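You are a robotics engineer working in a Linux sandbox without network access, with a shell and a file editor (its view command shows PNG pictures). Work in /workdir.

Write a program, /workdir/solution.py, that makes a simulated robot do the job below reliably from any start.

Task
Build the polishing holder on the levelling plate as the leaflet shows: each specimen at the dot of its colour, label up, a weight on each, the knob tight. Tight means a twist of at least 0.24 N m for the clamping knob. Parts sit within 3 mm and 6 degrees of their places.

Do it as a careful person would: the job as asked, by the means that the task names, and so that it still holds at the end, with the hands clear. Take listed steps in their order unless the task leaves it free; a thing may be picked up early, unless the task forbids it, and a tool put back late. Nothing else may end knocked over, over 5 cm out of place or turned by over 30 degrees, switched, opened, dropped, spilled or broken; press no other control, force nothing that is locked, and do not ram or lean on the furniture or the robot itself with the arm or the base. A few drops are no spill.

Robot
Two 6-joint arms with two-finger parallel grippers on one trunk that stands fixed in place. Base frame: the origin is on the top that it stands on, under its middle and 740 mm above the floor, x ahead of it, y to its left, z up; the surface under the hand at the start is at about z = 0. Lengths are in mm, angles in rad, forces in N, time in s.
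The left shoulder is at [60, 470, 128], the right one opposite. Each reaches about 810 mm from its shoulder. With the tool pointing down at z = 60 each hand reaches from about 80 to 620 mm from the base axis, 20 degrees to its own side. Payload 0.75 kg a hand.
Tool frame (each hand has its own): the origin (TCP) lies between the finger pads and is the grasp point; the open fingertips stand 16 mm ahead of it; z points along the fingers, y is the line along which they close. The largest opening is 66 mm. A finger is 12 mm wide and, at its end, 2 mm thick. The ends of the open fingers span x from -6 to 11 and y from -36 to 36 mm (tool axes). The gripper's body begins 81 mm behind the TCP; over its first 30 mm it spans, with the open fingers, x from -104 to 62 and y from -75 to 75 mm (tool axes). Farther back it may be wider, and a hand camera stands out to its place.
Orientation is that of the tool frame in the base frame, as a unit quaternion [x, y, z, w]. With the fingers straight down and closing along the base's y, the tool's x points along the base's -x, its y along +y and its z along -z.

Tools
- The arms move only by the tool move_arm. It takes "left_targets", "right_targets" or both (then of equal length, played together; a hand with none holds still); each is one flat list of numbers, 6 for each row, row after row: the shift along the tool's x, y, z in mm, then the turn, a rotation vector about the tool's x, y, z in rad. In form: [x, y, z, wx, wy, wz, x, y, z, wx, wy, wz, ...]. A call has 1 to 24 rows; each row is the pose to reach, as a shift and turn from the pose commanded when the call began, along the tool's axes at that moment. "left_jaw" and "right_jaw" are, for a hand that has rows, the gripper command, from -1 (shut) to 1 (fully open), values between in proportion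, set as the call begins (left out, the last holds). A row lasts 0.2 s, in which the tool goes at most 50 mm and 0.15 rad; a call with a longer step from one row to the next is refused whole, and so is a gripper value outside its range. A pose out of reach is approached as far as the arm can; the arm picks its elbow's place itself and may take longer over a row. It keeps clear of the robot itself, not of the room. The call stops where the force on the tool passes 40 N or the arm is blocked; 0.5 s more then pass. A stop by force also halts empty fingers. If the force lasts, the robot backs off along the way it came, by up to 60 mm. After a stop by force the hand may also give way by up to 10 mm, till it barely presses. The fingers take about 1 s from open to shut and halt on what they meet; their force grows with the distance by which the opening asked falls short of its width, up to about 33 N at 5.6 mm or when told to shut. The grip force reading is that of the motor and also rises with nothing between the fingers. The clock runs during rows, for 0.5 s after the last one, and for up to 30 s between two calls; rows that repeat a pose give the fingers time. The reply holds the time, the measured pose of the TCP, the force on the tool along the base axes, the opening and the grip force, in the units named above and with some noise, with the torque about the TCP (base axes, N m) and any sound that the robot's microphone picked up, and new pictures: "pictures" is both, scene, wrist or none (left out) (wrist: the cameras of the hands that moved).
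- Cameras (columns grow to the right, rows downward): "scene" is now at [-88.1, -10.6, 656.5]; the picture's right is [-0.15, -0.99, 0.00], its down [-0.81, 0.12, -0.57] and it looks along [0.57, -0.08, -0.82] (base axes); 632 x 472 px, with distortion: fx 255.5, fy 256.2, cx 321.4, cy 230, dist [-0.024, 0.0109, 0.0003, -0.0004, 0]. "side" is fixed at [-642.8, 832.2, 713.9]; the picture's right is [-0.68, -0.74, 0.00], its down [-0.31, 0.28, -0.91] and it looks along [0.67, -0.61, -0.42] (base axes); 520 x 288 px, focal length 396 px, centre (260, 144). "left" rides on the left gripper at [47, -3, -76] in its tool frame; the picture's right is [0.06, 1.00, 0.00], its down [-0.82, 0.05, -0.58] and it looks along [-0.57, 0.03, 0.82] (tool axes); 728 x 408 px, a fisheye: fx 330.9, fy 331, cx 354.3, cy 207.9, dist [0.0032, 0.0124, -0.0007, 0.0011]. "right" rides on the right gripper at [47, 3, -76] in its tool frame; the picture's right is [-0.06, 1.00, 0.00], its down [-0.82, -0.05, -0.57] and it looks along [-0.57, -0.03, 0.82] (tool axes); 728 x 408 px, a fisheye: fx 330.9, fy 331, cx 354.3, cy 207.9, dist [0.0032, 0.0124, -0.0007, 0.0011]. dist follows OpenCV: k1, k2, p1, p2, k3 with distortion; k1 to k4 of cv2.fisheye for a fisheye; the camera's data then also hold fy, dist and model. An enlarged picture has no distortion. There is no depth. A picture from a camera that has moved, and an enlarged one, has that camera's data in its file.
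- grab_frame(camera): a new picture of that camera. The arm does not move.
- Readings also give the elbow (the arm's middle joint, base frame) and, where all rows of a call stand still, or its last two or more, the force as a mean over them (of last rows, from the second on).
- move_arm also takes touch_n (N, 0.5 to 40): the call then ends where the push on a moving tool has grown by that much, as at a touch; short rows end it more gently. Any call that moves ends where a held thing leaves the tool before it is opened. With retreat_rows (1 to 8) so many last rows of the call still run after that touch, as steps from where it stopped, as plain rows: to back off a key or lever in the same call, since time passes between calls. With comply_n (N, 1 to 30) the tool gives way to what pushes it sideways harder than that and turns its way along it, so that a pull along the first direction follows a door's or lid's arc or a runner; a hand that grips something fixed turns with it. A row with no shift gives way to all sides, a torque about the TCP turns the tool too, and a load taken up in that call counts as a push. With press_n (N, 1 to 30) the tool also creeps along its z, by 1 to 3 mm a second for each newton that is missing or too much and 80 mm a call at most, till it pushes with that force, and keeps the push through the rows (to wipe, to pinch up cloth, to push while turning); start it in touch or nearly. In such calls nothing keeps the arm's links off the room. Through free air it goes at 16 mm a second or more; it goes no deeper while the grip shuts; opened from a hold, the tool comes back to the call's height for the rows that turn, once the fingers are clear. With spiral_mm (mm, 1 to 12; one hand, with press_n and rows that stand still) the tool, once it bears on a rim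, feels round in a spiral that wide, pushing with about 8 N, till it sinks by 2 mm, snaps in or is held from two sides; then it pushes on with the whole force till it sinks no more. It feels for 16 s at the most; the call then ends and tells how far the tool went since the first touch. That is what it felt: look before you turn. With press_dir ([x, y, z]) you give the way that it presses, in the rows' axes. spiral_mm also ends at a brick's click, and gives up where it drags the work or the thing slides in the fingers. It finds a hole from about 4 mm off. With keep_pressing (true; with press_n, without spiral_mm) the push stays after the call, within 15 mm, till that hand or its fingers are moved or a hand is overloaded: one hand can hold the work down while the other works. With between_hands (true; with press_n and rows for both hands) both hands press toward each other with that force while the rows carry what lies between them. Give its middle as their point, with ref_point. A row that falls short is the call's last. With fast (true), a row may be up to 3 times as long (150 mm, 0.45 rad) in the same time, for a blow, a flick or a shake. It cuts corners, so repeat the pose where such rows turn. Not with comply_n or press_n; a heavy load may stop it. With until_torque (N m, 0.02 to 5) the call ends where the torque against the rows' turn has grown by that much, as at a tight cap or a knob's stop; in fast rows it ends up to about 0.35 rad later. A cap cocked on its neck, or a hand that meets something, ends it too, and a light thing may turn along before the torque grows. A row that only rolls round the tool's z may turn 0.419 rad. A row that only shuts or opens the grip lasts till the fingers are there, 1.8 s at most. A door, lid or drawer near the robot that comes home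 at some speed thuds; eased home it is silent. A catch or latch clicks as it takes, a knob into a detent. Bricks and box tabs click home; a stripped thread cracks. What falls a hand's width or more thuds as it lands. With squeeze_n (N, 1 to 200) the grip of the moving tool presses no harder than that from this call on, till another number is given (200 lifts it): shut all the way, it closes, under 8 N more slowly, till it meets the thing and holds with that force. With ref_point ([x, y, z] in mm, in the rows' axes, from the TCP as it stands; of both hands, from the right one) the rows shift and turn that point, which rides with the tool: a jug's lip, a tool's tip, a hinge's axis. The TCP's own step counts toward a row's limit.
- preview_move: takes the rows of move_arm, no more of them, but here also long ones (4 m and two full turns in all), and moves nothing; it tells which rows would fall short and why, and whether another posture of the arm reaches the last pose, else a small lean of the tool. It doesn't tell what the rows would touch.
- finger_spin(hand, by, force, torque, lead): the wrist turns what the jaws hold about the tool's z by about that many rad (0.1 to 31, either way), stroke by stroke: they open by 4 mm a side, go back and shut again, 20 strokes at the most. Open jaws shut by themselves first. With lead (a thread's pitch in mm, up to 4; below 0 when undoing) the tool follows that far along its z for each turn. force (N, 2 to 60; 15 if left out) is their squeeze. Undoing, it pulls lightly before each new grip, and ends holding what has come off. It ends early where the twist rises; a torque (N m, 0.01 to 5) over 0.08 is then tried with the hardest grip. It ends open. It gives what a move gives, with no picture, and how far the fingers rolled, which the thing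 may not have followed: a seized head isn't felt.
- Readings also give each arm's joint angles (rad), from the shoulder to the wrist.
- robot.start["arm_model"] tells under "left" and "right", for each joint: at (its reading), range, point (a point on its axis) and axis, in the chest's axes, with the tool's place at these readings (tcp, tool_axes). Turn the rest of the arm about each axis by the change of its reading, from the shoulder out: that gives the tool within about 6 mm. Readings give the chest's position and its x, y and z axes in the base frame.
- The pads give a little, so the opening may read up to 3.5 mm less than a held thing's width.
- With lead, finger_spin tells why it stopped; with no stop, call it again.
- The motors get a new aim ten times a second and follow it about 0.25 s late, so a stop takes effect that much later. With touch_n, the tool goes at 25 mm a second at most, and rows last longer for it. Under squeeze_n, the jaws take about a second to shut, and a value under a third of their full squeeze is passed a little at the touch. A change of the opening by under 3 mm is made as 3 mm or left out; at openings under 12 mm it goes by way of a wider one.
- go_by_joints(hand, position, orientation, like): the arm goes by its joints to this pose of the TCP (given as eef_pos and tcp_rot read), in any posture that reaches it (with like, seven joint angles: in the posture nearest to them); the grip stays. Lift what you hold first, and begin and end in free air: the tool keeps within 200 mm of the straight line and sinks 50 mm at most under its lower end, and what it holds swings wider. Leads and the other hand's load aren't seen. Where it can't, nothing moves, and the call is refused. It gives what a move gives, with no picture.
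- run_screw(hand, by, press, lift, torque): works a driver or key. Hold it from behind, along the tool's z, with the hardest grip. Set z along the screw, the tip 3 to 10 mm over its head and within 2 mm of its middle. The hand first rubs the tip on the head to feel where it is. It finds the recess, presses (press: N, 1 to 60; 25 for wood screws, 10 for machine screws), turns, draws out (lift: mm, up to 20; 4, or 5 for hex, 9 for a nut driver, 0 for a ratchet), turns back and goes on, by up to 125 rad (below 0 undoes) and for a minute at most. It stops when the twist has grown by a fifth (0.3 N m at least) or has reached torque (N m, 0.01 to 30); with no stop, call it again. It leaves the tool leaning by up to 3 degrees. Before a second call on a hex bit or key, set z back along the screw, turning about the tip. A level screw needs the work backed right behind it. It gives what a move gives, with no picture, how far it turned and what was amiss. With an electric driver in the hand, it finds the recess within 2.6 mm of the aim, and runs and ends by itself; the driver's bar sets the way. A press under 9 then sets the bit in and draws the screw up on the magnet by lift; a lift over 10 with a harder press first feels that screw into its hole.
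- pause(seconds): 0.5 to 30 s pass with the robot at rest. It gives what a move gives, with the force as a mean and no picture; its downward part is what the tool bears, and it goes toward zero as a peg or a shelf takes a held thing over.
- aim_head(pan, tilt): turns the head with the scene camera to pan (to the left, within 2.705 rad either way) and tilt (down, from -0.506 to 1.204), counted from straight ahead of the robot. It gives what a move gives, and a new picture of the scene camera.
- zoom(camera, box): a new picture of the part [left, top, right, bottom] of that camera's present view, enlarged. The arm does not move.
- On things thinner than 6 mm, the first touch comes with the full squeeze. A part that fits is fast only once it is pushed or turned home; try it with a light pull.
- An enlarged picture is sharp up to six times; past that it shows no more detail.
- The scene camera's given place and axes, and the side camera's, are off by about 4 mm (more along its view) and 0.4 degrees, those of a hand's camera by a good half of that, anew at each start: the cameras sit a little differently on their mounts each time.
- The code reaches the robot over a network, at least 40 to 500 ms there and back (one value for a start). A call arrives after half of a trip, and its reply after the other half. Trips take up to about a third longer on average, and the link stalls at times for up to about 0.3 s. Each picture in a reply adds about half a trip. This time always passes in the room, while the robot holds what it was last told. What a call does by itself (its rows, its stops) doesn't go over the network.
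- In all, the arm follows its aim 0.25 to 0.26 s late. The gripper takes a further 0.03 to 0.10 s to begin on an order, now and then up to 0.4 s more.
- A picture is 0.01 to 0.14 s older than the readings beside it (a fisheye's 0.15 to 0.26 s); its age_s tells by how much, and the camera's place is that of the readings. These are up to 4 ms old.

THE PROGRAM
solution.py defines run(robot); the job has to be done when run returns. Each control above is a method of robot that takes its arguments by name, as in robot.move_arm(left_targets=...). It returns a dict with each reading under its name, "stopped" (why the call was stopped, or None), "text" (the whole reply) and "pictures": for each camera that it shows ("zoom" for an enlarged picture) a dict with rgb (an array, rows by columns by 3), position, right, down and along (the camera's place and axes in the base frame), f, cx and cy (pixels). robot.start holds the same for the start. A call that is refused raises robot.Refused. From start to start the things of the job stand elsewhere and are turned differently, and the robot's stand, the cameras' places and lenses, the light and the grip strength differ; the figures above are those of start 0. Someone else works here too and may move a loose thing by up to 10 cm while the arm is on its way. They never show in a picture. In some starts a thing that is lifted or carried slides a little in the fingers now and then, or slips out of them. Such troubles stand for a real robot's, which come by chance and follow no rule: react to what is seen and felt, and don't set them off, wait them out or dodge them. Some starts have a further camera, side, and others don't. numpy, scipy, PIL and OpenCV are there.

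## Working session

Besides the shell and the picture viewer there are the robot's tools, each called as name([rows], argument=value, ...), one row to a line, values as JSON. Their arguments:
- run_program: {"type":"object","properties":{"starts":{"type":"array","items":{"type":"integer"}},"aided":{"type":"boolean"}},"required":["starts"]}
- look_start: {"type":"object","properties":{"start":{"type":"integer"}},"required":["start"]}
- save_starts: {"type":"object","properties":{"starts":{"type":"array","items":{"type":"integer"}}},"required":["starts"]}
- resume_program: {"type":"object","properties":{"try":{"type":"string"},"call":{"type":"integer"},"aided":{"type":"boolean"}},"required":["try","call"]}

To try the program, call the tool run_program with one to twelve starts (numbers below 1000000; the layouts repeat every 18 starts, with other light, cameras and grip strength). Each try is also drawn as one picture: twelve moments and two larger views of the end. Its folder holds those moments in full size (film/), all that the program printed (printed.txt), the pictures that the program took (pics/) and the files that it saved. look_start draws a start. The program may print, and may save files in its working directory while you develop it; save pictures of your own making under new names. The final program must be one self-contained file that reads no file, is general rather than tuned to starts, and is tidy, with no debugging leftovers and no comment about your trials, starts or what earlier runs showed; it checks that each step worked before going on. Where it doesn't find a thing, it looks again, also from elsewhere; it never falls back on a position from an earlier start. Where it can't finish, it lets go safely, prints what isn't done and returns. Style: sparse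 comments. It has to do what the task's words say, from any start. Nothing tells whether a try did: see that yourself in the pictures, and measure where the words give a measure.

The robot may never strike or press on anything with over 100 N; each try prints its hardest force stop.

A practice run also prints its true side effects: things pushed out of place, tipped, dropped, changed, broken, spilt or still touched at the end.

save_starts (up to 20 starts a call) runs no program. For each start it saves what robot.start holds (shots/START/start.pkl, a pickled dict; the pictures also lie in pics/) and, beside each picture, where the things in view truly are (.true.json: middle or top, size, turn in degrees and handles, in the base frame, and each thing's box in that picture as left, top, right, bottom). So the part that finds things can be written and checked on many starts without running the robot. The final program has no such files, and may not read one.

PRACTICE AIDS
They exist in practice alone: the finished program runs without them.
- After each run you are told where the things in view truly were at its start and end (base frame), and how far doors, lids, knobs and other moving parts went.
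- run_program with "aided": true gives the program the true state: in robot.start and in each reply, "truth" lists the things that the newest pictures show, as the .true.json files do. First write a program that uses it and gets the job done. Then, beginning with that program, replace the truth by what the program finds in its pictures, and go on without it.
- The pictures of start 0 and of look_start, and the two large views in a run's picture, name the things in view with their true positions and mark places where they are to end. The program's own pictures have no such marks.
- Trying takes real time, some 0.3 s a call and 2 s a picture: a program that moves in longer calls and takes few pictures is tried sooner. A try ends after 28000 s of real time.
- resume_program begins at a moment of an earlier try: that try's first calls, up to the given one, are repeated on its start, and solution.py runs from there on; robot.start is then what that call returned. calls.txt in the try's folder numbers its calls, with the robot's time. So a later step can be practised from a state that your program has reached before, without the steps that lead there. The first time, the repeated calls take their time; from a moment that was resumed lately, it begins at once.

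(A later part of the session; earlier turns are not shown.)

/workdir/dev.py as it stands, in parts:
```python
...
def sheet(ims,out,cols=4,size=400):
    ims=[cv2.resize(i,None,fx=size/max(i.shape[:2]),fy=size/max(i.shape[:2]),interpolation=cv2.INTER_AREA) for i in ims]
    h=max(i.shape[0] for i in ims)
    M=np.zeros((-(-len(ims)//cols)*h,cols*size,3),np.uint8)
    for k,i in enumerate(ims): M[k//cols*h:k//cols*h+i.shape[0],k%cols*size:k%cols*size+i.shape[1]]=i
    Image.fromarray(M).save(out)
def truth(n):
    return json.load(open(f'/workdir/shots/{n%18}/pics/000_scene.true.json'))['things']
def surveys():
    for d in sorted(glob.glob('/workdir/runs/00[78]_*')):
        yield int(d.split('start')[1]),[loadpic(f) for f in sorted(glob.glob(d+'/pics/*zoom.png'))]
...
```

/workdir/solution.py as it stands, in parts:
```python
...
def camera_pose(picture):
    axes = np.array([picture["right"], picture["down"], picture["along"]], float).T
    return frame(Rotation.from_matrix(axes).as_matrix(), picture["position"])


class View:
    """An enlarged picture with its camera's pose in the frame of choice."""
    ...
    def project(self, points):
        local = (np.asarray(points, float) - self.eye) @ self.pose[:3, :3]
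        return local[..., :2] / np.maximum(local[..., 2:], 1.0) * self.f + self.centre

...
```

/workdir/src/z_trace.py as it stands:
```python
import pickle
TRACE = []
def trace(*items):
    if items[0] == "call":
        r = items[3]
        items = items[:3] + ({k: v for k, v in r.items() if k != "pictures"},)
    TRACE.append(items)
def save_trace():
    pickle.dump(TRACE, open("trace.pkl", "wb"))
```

```bash
cd /workdir && cat src/e_bench.py; cat t2.py dev.py build.py
```

```text
# ---------------------------------------------------------------- the bench

class Kind:
    """What the parts of one sort have in common.

    width is where the fingers take it; pinch is how far up its axis, from its top side and from
    its under side; seat is the height of its middle over the plate when built in; entry is how
    far over the seat it meets what guides it; hover is how far over it it can move sideways.
    """

    def __init__(self, name, shape, colour, width, pinch, seat, entry, hover):
        self.name, self.shape, self.colour, self.width, self.pinch = name, shape, colour, width, pinch
        self.seat, self.entry, self.hover = seat, entry, hover
        self.wide = shape.radius > 50
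        if self.wide:
            self.spins = SIXTHS
            self.stances = [about_z(spin) for spin in SIXTHS / 6]
        else:
            self.spins = np.radians(np.arange(0, 360, 15))
            self.stances = [about_z(2 * np.pi * k / count) @ about_y(np.radians(lean))
                            for lean, count in ((0, 1), (25, 8), (90, 14), (155, 8), (180, 1))
                            for k in range(count)]


SPECIMEN_DISC = Kind("specimen disc", DISC, "white", 32, (7, 7), 12, 57, 85)
SPACER_RING = Kind("spacer ring", RING, "orange", 34, (3, -3), 30, 33, 60)
GUIDE_DISC = Kind("guide disc", GUIDE, "tan", 32, (6, 6), 47, 21, 50)
CLAMPING_KNOB = Kind("clamping knob", KNOB, "black", 34, (1, 1), 67, 12, 30)
LOAD_WEIGHT = Kind("load weight", WEIGHT, "yellow", 24, (12, 6), 47, 20, 62)
SPECIMENS = [Kind(colour + " specimen", SPECIMEN, colour, 32, (7.5, -5), 12, 10, 40)
             for colour in ("green", "black", "yellow", "red", "blue", "white")]
DOT_COLOURS = {"green": (60, 165, 95), "black": (45, 48, 52), "yellow": (215, 195, 50),
               "red": (185, 60, 58), "blue": (55, 90, 200), "white": (220, 225, 225)}
SEEN = 0.33


class Part:
    def __init__(self, kind):
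        self.kind = kind
        self.pose = None
        self.seat = None


def levelled(pose):
    """The same round thing, with its y axis level."""
    x, y, _ = pose[:3, 2]
    return frame(about_z(np.arctan2(y, x)) @ about_y(tilt(pose)), pose[:3, 3])


def clearance(points, margins, obstacles):
    """The least room between some balls and some posed shapes."""
    least = np.inf
    for shape, pose in obstacles:
        local = (points - pose[:3, 3]) @ pose[:3, :3]
        if (norm(local, axis=1) - margins).min() < shape.size + 30:
            least = min(least, (shape.distance(local) - margins).min())
    return least


class Bench:
    """Where things are. A built-in part has a seat, its pose on the plate."""

    TABLE = Block(820, 1280, 100), frame(None, (325, 0, -50))
    ROBOT = [(Shape([(0, 0, 56, 0, 48), (0, 0, 44, 0, 110)]), frame()),
             (Shape([(0, 0, 32, 0, 600)]), frame(about_y(-0.33), (0, 0, 90)))] + [
             (Shape([(0, 0, 116, 0, 20), (0, 0, 75, 0, 150)]), frame(None, (60, y, 0)))
             for y in (470, -470)]

    def __init__(self):
        kinds = [SPECIMEN_DISC, *SPECIMENS, SPACER_RING, GUIDE_DISC, CLAMPING_KNOB] + [LOAD_WEIGHT] * 6
        self.parts = [Part(kind) for kind in kinds]
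        self.plate = self.mat = None
        self.racks, self.leaflet, self.dots = [], [], {}

    def loose(self):
        return [part for part in self.parts if part.seat is None]

    def place_of(self, part):
        return part.pose if part.seat is None else self.plate @ part.seat

    def things(self, *but):
        """The plate and the parts, as posed shapes."""
        return [(PLATE, self.plate)] + [(part.kind.shape, self.place_of(part)) for part in self.parts
                                        if part not in but and self.place_of(part) is not None]

    def obstacles(self, *but):
        return [self.TABLE, self.mat] + self.ROBOT + self.racks + self.leaflet + self.things(*but)

    def gap_under(self, shape, pose):
        """How far the shape could sink onto the table, the mat or the plate."""
        points = apply(pose, shape.skin)
        ground = np.zeros(len(points))
        for (base, place), top in ((self.mat, MAT_HEIGHT), ((PLATE, self.plate), self.plate[2, 3])):
            under = np.c_[points[:, :2], np.full(len(points), top - 3)]
            ground[base.distance(apply(inv(place), under)) < 0] = top
        return (points[:, 2] - ground).min()

    def rested(self, view, shape, pose):
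        """Moves the pose along the line of sight till the shape rests on something."""
        way = pose[:3, 3] - view.eye
        for _ in range(2):
            pose = shifted(pose, -way / min(way[2], -0.2 * norm(way)) * self.gap_under(shape, pose))
        return pose

    def read_dots(self, view):
        colours = np.array([view.typical(apply(self.plate, around(3, SIXTHS) + dot)) * view.gain
                            for dot in around(DOT_RADIUS, SIXTHS)])
        wanted = np.array(list(DOT_COLOURS.values()))
        misfit = norm(np.log(wanted[:, None]) - np.log(colours), axis=2)
        self.dots = dict(zip(DOT_COLOURS, SIXTHS[linear_sum_assignment(misfit)[1]]))

    def find_fixtures(self, view):
        """The mat, the racks on it and the leaflet behind it."""
        stroke = 4 * view.scale(self.plate[:3, 3])
        edge = np.vstack([patch[:, 0] for patch in view.patches("mat", stroke)
                          if cv2.contourArea(patch) > 80 * stroke ** 2])
        edge = view.on_level(edge, MAT_HEIGHT)[:, :2].astype(np.float32)
        middle, sides, degrees = cv2.minAreaRect(edge[norm(edge - self.plate[:2, 3], axis=1) < 480])
        self.mat = Block(*sides, 2 * MAT_HEIGHT), frame(about_z(np.radians(degrees)), (*middle, 0))
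        for patch in view.patches("white", 1)[:3]:
            foot = view.on_level(patch[:, 0], 0)
            front = foot[foot[:, 0] < foot[:, 0].min() + 25]
            if np.ptp(front[:, 1]) > 200 and front[:, 0].min() > self.plate[0, 3]:
                pose = frame(about_y(0.47), (np.median(front[:, 0]) - 8, front[:, 1].mean(), 0))
                board = Block(30, np.ptp(front[:, 1]) + 30, 700), pose @ frame(None, (15, 0, 0))
                self.leaflet.append(board)
        guesses = [self.mat[1] @ frame(about_z(spin), (0, 0, MAT_HEIGHT + RACK.half[2]))
                   for spin in (0, np.pi / 2)]
        for _ in range(2):
            fit = match(view, RACK, guesses, max(sides) / 2, (3, 0.03), colour="grey")
            if fit.support > 0.25:
                self.racks.append((RACK, shifted(fit.pose, UP * (guesses[0] - fit.pose)[2, 3])))
                view.blank(view.mask("grey"), apply(fit.pose, RACK.skin))

    def detect(self, view, kinds):
        """The loose parts of these kinds that the view shows, as (kind, fit)."""
        built = [(part.kind.shape, self.place_of(part)) for part in self.parts
                 if part.seat is not None and not part.kind.wide]
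        stroke = 2.5 * view.f / view.eye[2]
        found = []
        for colour in dict.fromkeys(kind.colour for kind in kinds):
            patches = cv2.drawContours(np.zeros_like(view.free), view.patches(colour, stroke), -1, 1, -1)
            for shape, pose in built:
                view.blank(patches, apply(pose, shape.skin))
            for _ in range(14):
                _, depth, _, pixel = cv2.minMaxLoc(cv2.distanceTransform(patches, cv2.DIST_L2, 5))
                if depth < 2 * stroke:
                    break
                spot = view.on_level(pixel, 20)
                radius = depth / view.scale(spot)
                fits = [(kind, self.identify(view, kind, spot)) for kind in kinds
                        if kind.colour == colour and 0.35 < radius / kind.shape.radius < 2.1
                        and self.open_table(view, spot)]
                kind, fit = max(fits, key=lambda pair: pair[1].support, default=(None, Fit(None)))
                if fit.support > SEEN:
                    found.append((kind, fit))
                    view.blank(patches, apply(fit.pose, kind.shape.skin))
                if fits:
                    cv2.circle(patches, pixel, int(depth) + 2, 0, -1)
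                else:
                    cv2.floodFill(patches, None, pixel, 0)
        return found

    def open_table(self, view, spot):
        """Whether the spot is on the table, and not behind the robot or the leaflet."""
        if view.eye[2] < spot[2] or (spot - view.eye) @ view.pose[:3, 2] < 0:
            return False
        shape, pose = self.TABLE
        return (abs(apply(inv(pose), spot)[:2]) < shape.half[:2]).all() and not any(
            shape.hides(apply(inv(pose), [spot]), apply(inv(pose), view.eye), -8)[0]
            for shape, pose in self.ROBOT + self.leaflet)

    def identify(self, view, kind, spot):
        shape = kind.shape
        bulk = UP * shape.solids[0, 3:].mean()
        guesses = [self.rested(view, shape, frame(stance, spot - stance @ bulk))
                   for stance in kind.stances]
        fit = match(view, shape, guesses, 0.5 * shape.radius + 6, (8, 0.25), self.racks, kind.colour)
        if fit.count < 0.6 * len(shape.outline(apply(inv(fit.pose), view.eye))[0]):
            fit.support = 0.0
        return self.righted(view, kind, fit)

    def righted(self, view, kind, fit):
        """Tells a part's top from its bottom where its outline does not."""
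        if kind.wide:
            return fit
        over = fit.pose @ frame(about_y(np.pi))
        if kind is SPACER_RING and fit.pose[2, 2] < 0:
            fit.pose = over
        if kind in SPECIMENS:
            near, far = (fit.pose, over) if apply(inv(fit.pose), view.eye)[2] > 0 else (over, fit.pose)
            fit.pose = near if view.labelled(near) else far
        fit.pose = levelled(fit.pose)
        return fit

    def take_stock(self, sightings):
        """Gives each loose part the best sighting of its kind that is still free."""
        taken = []
        for part in self.loose():
            part.pose = None
        for kind, fit in sorted(sightings, key=lambda pair: -pair[1].support):
            waiting = [part for part in self.loose() if part.kind is kind and part.pose is None]
            if waiting and all(norm(fit.pose[:3, 3] - spot) > 17 for spot in taken):
                waiting[0].pose = fit.pose
                taken.append(fit.pose[:3, 3])

    def revise(self, sightings):
        """Moves loose parts to the nearest sightings of their kind; returns those parts."""
        pairs = sorted(((norm(fit.pose[:3, 3] - part.pose[:3, 3]), part, fit)
                        for kind, fit in sightings for part in self.loose()
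                        if part.kind is kind and part.pose is not None), key=lambda pair: pair[0])
        moved, used = [], []
        for distance, part, fit in pairs:
            if part not in moved and fit not in used and distance < (20 if fit.support < 0.5 else 130):
                part.pose = fit.pose
                moved.append(part)
                used.append(fit)
        return moved


from dev import *
import time
def one(arg):
    n,pics=arg; out=[]
    d=glob.glob(f'runs/00[78]_start{n}')[0]; c=loadpic(sorted(glob.glob(d+'/pics/*scene.png'))[-1])
    K=np.array([[c['f'],0,c['cx']-.5],[0,c['fy'],c['cy']-.5],[0,0,1]]); K2=K.copy(); K2[1,1]=c['f']
    c['rgb']=cv2.undistort(c['rgb'],K,np.array(c['dist']),None,K2)
    t0=time.time(); b=Bench()
    v=View(pics[1],camera_pose(pics[1])); fit=locate(v,PLATE,frame(None,(270,-30,20)),120,spins=SIXTHS/6)
    way=fit.pose[:3,3]-v.eye; mid=fit.pose[:3,3]+way*(20-fit.pose[2,3])/way[2]
    b.plate=frame(about_z(heading(fit.pose)),mid); fix=b.plate@inv(fit.pose)
    v=View(pics[1],fix@camera_pose(pics[1])); gain=MAT_COLOUR/v.typical(apply(b.plate,around(108,np.arange(60)/9.55,-12))); v.gain=gain
    b.read_dots(v)
    o=View(c,fix@camera_pose(c),gain); b.find_fixtures(o)
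    out.append(f'{n} tilt {np.degrees(tilt(fit.pose)):.2f} plate {mid.round()} dots {[int(np.degrees(wrap(a+heading(b.plate)))) for a in b.dots.values()]} mat {b.mat[1][:2,3].round()} {b.mat[0].half[:2].round()} racks {[r[1][:2,3].round().tolist() for r in b.racks]} leaf {[(l[1][:2,3].round().tolist(),l[0].half[1].round()) for l in b.leaflet]}')
    S=[]
    for p in pics:
        v=View(p,fix@camera_pose(p),gain)
        for kind,f in b.detect(v,list(dict.fromkeys(q.kind for q in b.parts))):
            f.pose=b.rested(v,kind.shape,f.pose); S.append((kind,f))
    b.take_stock(S); T=truth(n); worst=0; low=1
    for p in b.parts:
        if p.pose is None: out.append('   MISSING '+p.kind.name); continue
        t=min((t for t in T if t['name']==p.kind.name),key=lambda t:norm(t['centre']-p.pose[:3,3]))
        e=p.pose[:3,3]-t['centre']; sup=max(f.support for k,f in S if f.pose is p.pose); low=min(low,sup)
        if norm(e)>9 or abs(np.degrees(tilt(p.pose))-t['tilt'])>9 or sup<.45: out.append(f"   {p.kind.name} {t['centre']} e {e.round()} tilt {np.degrees(tilt(p.pose)):.0f}/{t['tilt']} sup {sup:.2f}")
    false=[(k.name,round(f.support,2),f.pose[:3,3].round().tolist()) for k,f in S if min(norm(t['centre']-f.pose[:3,3]) for t in T if t['name']==k.name)>15]
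    out.append(f'   {time.time()-t0:.1f}s low {low:.2f} false {false}')
    return '\n'.join(out)
if __name__=='__main__':
    from multiprocessing import Pool
    cv2.setNumThreads(1)
    with Pool(4) as P: print('\n'.join(P.map(one,list(surveys()))))
import glob, json, pickle, sys, os
from PIL import Image
for f in sorted(glob.glob('/workdir/src/[a-y]_*.py')): exec(compile(open(f).read(),f,'exec'))
np.set_printoptions(suppress=True,linewidth=170,precision=2)
def loadpic(f):
    c=json.load(open(f.replace('.png','.json'))); c['rgb']=np.array(Image.open(f).convert('RGB')); return c
def draw(view,items,others=()):
    im=view.rgb.copy(); im[view.free==0]//=2; im[view.free==0,2]+=50
    for shape,pose in items:
        for u in view.contour(shape,pose,others)[1]: cv2.circle(im,(int(u[0]*16),int(u[1]*16)),22,(255,0,255),-1,cv2.LINE_AA,4)
    return im
def sheet(ims,out,cols=4,size=400):
    ims=[cv2.resize(i,None,fx=size/max(i.shape[:2]),fy=size/max(i.shape[:2]),interpolation=cv2.INTER_AREA) for i in ims]
    h=max(i.shape[0] for i in ims)
    M=np.zeros((-(-len(ims)//cols)*h,cols*size,3),np.uint8)
    for k,i in enumerate(ims): M[k//cols*h:k//cols*h+i.shape[0],k%cols*size:k%cols*size+i.shape[1]]=i
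    Image.fromarray(M).save(out)
def truth(n):
    return json.load(open(f'/workdir/shots/{n%18}/pics/000_scene.true.json'))['things']
def surveys():
    for d in sorted(glob.glob('/workdir/runs/00[78]_*')):
        yield int(d.split('start')[1]),[loadpic(f) for f in sorted(glob.glob(d+'/pics/*zoom.png'))]
def pinhole(c,f=520,n=728):
    K=np.array([[c['f'],0,c['cx']-.5],[0,c['fy'],c['cy']-.5],[0,0,1]]); P=np.array([[f,0,n/2-.5],[0,f,n/2-.5],[0,0,1]])
    m=cv2.fisheye.initUndistortRectifyMap(K,np.array(c['dist'],float),np.eye(3),P,(n,n),cv2.CV_32FC1)
    return dict(c,rgb=cv2.remap(c['rgb'],*m,cv2.INTER_CUBIC),f=f,cx=n/2,cy=n/2)
import glob,sys,re
parts=[open(f).read() for f in sorted(glob.glob('/workdir/src/[a-y]_*.py'))]
src=''.join(parts)
if len(sys.argv)>1 and sys.argv[1]=='final':
    src=re.sub(r'^\s*trace\(.*\n','',src,flags=re.M).rstrip()+'\n'
else:
    src+=open('/workdir/src/z_trace.py').read()
    for f in sys.argv[1:]: src+=open(f).read()
open('/workdir/solution.py','w').write(src)
```

```bash
cd /workdir && cat e4.py; cat e3.py; ls runs; ls runs/007_* | head -40; ls runs/007_start18/pics; cat shots/0/pics/000_scene.true.json | head -c 2500
```

```text
DOWN=np.diag([-1.,1,-1])
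def run(robot):
    link=Link(robot); rng=np.random.default_rng(3)
    def go(arm,T):
        a,b=arm.read,arm.joints(T); n=int(abs(b-a).max()/.08)+2
        arm.follow([a+(b-a)*(.5-.5*np.cos(np.pi*k/n)) for k in range(1,n+1)])
    for arm in link.arms:
        s=-arm.chain.sense
        go(arm,frame(DOWN,(300,480*s,300)))
    arm=link.arms[1]
    for i,r in enumerate((430,480,520,550,575)):
      for mode in 'ABC':
        az=1.15; T=frame(about_z(az+rng.uniform(-.7,.7))@DOWN,(60+r*np.cos(az),-470+r*np.sin(az),140))
        go(arm,shifted(T,[30,-60,40])); go(arm,T); T=shifted(T,rng.normal(0,1.5,3)*[1,1,0])
        for k in range(9):
            d=8 if k<2 else 3
            miss=difference(T,arm.pose)
            T=shifted(T,[0,0,-d])
            if mode=='A': arm.follow([arm.joints(T)])
            elif mode=='B': arm.send([shifted(arm.command,[miss[0],miss[1],-d+.5*miss[2]])])
            else: arm.send([shifted(arm.command,np.array([.7*miss[0],.7*miss[1],-d+.3*miss[2]])*f) for f in (.33,.67,1,1)])
            trace('goal',mode,r,k,T,arm.pose)
    save_trace()
DOWN=np.diag([-1.,1,-1])
def run(robot):
    link=Link(robot); rng=np.random.default_rng(3)
    def go(arm,T):
        a,b=arm.read,arm.joints(T); n=int(abs(b-a).max()/.08)+2
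        print(arm.follow([a+(b-a)*(.5-.5*np.cos(np.pi*k/n)) for k in range(1,n+1)]),end=' ')
    for arm in link.arms:
        s=-arm.chain.sense
        go(arm,frame(DOWN,(300,480*s,300)))
    link.call('aim_head',pan=0.3,tilt=.9); c=robot.grab_frame(camera='scene')['pictures']['scene']
    v=View(c,camera_pose(c)); arm=link.arms[0]
    P=np.array([230.,60,330]); d=unit(P-v.eye); z=unit(np.cross(d,np.cross([.2,-1,-.3],d)))
    for k,jaw in ((0,0.),(1,0.),(0,-1.),(0,1.)):
        x=d if k==0 else np.cross(d,z)
        R=np.c_[x,np.cross(z,x),z]
        go(arm,frame(R,P)); arm.send([arm.command]*6,left_jaw=jaw); arm.settle(frame(R,P))
        for mid,half in ((-35,65),(-110,170)):
            u=v.project(P+z*mid); h=half*v.scale(P)
            robot.zoom(camera='scene',box=[int(a) for a in np.clip(np.r_[u-[1.33*h,h],u+[1.33*h,h]],0,[632,472]*2)])
            trace('shot',arm.pose,arm.width)
        robot.zoom(camera='left',box=[150,0,558,408])
    for arm in link.arms[::-1]:
        s=-arm.chain.sense
        for i in range(4):
            r,az=rng.uniform(400,570),rng.uniform(.6,1.1)
            T=frame(about_z(-s*az+rng.uniform(-.7,.7))@DOWN,(60+r*np.cos(az),s*(470-r*np.sin(az)),170))
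            if arm.side=='right' and i==0: go(link.arms[0],frame(DOWN,(300,480,300)))
            go(arm,T)
            for j in range(5):
                T=shifted(T,rng.normal(0,1.5,3)*[1,1,0]+[0,0,-8])
                for k in range(3):
                    arm.follow([arm.joints(T)]); trace('goal',k,T,arm.pose)
        go(arm,frame(DOWN,(300,480*s,300)))
    save_trace()
002_start0
003_start4
004_start4
005_start22
006_start4
006_start6
006_start9
007_start28
007_start31
007_start33
007_start34
008_start18
008_start19
008_start20
008_start21
008_start23
008_start24
008_start25
009_start4
010_start4
011_start4
012_start4
runs/007_start28:
calls.txt
film
film.png
pics
printed.txt
solution.py
trace.pkl

runs/007_start31:
calls.txt
film
film.png
pics
printed.txt
solution.py
trace.pkl

runs/007_start33:
calls.txt
film
film.png
pics
printed.txt
solution.py
trace.pkl

runs/007_start34:
calls.txt
film
film.png
pics
printed.txt
solution.py
trace.pkl
{"time_s": 0.0, "things": [{"name": "specimen disc", "centre": [253.0, 95.0, 20.0], "size": [156.0, 156.0, 24.0], "yaw": -90.0, "tilt": 0, "foot_top_z": [8.0, 32.0], "box": [237, 244, 294, 297]}, {"name": "guide disc", "centre": [476.0, 194.0, 19.0], "size": [136.0, 136.0, 22.0], "yaw": -10.0, "tilt": 0, "foot_top_z": [8.0, 30.0], "box": [212, 195, 255, 229]}, {"name": "spacer ring", "centre": [187.0, 243.0, 14.0], "size": [34.0, 32.0, 12.0], "yaw": 102.0, "tilt": 0, "foot_top_z": [8.0, 20.0], "box": [201, 292, 215, 306]}, {"name": "green specimen", "centre": [241.0, -344.0, 20.0], "size": [32.0, 32.0, 24.0], "yaw": -94.0, "tilt": 0, "foot_top_z": [8.0, 32.0], "box": [412, 247, 426, 260]}, {"name": "load weight", "centre": [320.0, -270.0, 32.0], "size": [24.0, 24.0, 46.0], "yaw": -90.0, "tilt": 0, "foot_top_z": [9.0, 55.0], "box":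 [383, 223, 393, 234]}, {"name": "black specimen", "centre": [66.0, -125.0, 12.0], "size": [32.0, 32.0, 24.0], "yaw": -125.0, "tilt": 0, "foot_top_z": [0.0, 24.0], "box": [350, 319, 364, 335]}, {"name": "load weight", "centre": [320.0, -340.0, 32.0], "size": [24.0, 24.0, 46.0], "yaw": -90.0, "tilt": 0, "foot_top_z": [9.0, 55.0], "box": [406, 221, 416, 232]}, {"name": "yellow specimen", "centre": [94.0, -267.0, 12.0], "size": [32.0, 32.0, 24.0], "yaw": -125.0, "tilt": 0, "foot_top_z": [0.0, 24.0], "box": [402, 301, 417, 316]}, {"name": "load weight", "centre": [309.0, -462.0, 31.0], "size": [24.0, 24.0, 46.0], "yaw": -19.0, "tilt": 0, "foot_top_z": [8.0, 54.0], "box": [445, 220, 456, 233]}, {"name": "red specimen", "centre": [229.0, -463.0, 20.0], "size": [32.0, 32.0, 24.0], "yaw": 69.0, "tilt": 0, "foot_top_z": [8.0, 32.0], "box": [452, 245, 467, 258]}, {"name": "load weight", "centre": [369.0, -244.0, 32.0], "size": [24.0, 24.0, 46.0], "yaw": 12.0, "tilt": 1, "foot_top_z": [9.0, 55.0], "box": [370, 212, 380, 225]}, {"name": "blue specimen", "centre": [175.0, -323.0, 20.0], "size": [32.0, 32.0, 24.0], "yaw": -101.0, "tilt": 0, "foot_top_z": [8.0, 32.0], "box": [413, 267, 427, 282]}, {"name": "load weight", "centre": [380.0, -340.0, 32.0], "size": [24.0, 24.0, 46.0], "yaw": -90.0, "tilt": 0, "foot_top_z": [9.0, 55.0], "box": [399, 206, 409, 216]}, {"name": "white specimen", "centre": [258.0, -270.0, 20.0], "size": [32.0, 32.0, 24.0], "yaw": -90.0, "tilt": 0, "foot_top_z": [8.0, 32.0], "box": [386, 244, 399, 257]}, {"name": "load weight", "centre": [348.0, -408.0, 31.0], "size": [24.0, 24.0, 46.0], "yaw": -169.0, "tilt": 0, "foot_tols: cannot access 'runs/007_start18/pics': No such file or directory
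```

View /workdir/start0/pics/000_scene.png

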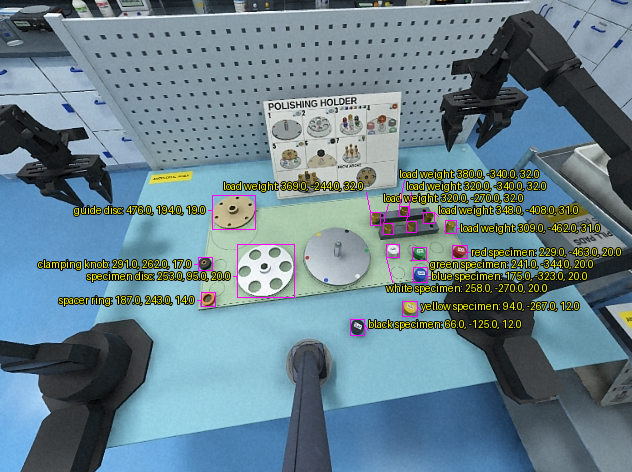

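```bash
cd /workdir && cat runs/008_start18/solution.py | tail -25; ls runs/008_start18/pics; cat > v1.py <<'E'
from dev import *
ims=[]
for n,pics in surveys():
    v=View(pics[0],camera_pose(pics[0]))
    T=truth(n); py=[t for t in T if 'plate' in t['name']]
    u=v.project(np.array([340,-300 if n%18 in(0,1,10) else -220,30.])).astype(int)
    x0=np.clip(u[0]-220,0,v.width-440); y0=np.clip(u[1]-110,0,v.height-220)
    ims.append(v.rgb[y0:y0+220,x0:x0+440])
print(pics[0]['rgb'].shape,pics[0]['f'])
sheet(ims,'v/a.png',3,440)
E
python3 v1.py
```

```text
    link=Link(robot); rng=np.random.default_rng(3)
    def go(arm,T):
        a,b=arm.read,arm.joints(T); n=int(abs(b-a).max()/.08)+2
        arm.follow([a+(b-a)*(.5-.5*np.cos(np.pi*k/n)) for k in range(1,n+1)]+[b])
    for arm in link.arms:
        s=-arm.chain.sense
        go(arm,frame(DOWN,(300,480*s,300)))
    link.call('aim_head',pan=0,tilt=1.1); c=robot.grab_frame(camera='scene')['pictures']['scene']
    v=View(c,camera_pose(c))
    for x0,x1 in ((230,560),(-30,300)):
        for y0,y1 in ((-510,-110),(-220,180),(70,470)):
            u=v.project([[x,y,z] for x in(x0,x1) for y in (y0,y1) for z in (0,50)])
            robot.zoom(camera='scene',box=[int(a) for a in np.r_[np.maximum(u.min(0),0),np.minimum(u.max(0),[632,472])]])
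    arm=link.arms[1]
    T=frame(about_z(1.1)@DOWN,(250,-50,170)); go(arm,T)
    def note(tag): trace('note',tag,arm.read,arm.chain.joints(arm.command))
    note('go')
    for k in range(3): link.call('pause',seconds=.5); note('pause')
    for k in range(4): arm.send([arm.command]); note('still1')
    for k in range(3): arm.send([arm.command]*5); note('still5')
    for k in range(6): arm.send([shifted(arm.command,[0,0,-3])]); note('down3')
    for k in range(6): arm.send([shifted(arm.command,[1,0,0])]); note('x+1')
    for k in range(6): arm.send([shifted(arm.command,[0,1,0])]); note('y+1')
    for k in range(3): link.call('pause',seconds=2); note('pause2')
    save_trace()
000_left.json
000_left.png
000_right.json
000_right.png
000_scene.json
000_scene.png
000_side.json
000_side.png
003_scene.json
003_scene.png
004_scene.json
004_scene.png
005_zoom.json
005_zoom.png
006_zoom.json
006_zoom.png
007_zoom.json
007_zoom.png
008_zoom.json
008_zoom.png
009_zoom.json
009_zoom.png
010_zoom.json
010_zoom.png
(472, 632, 3) 995.2
```

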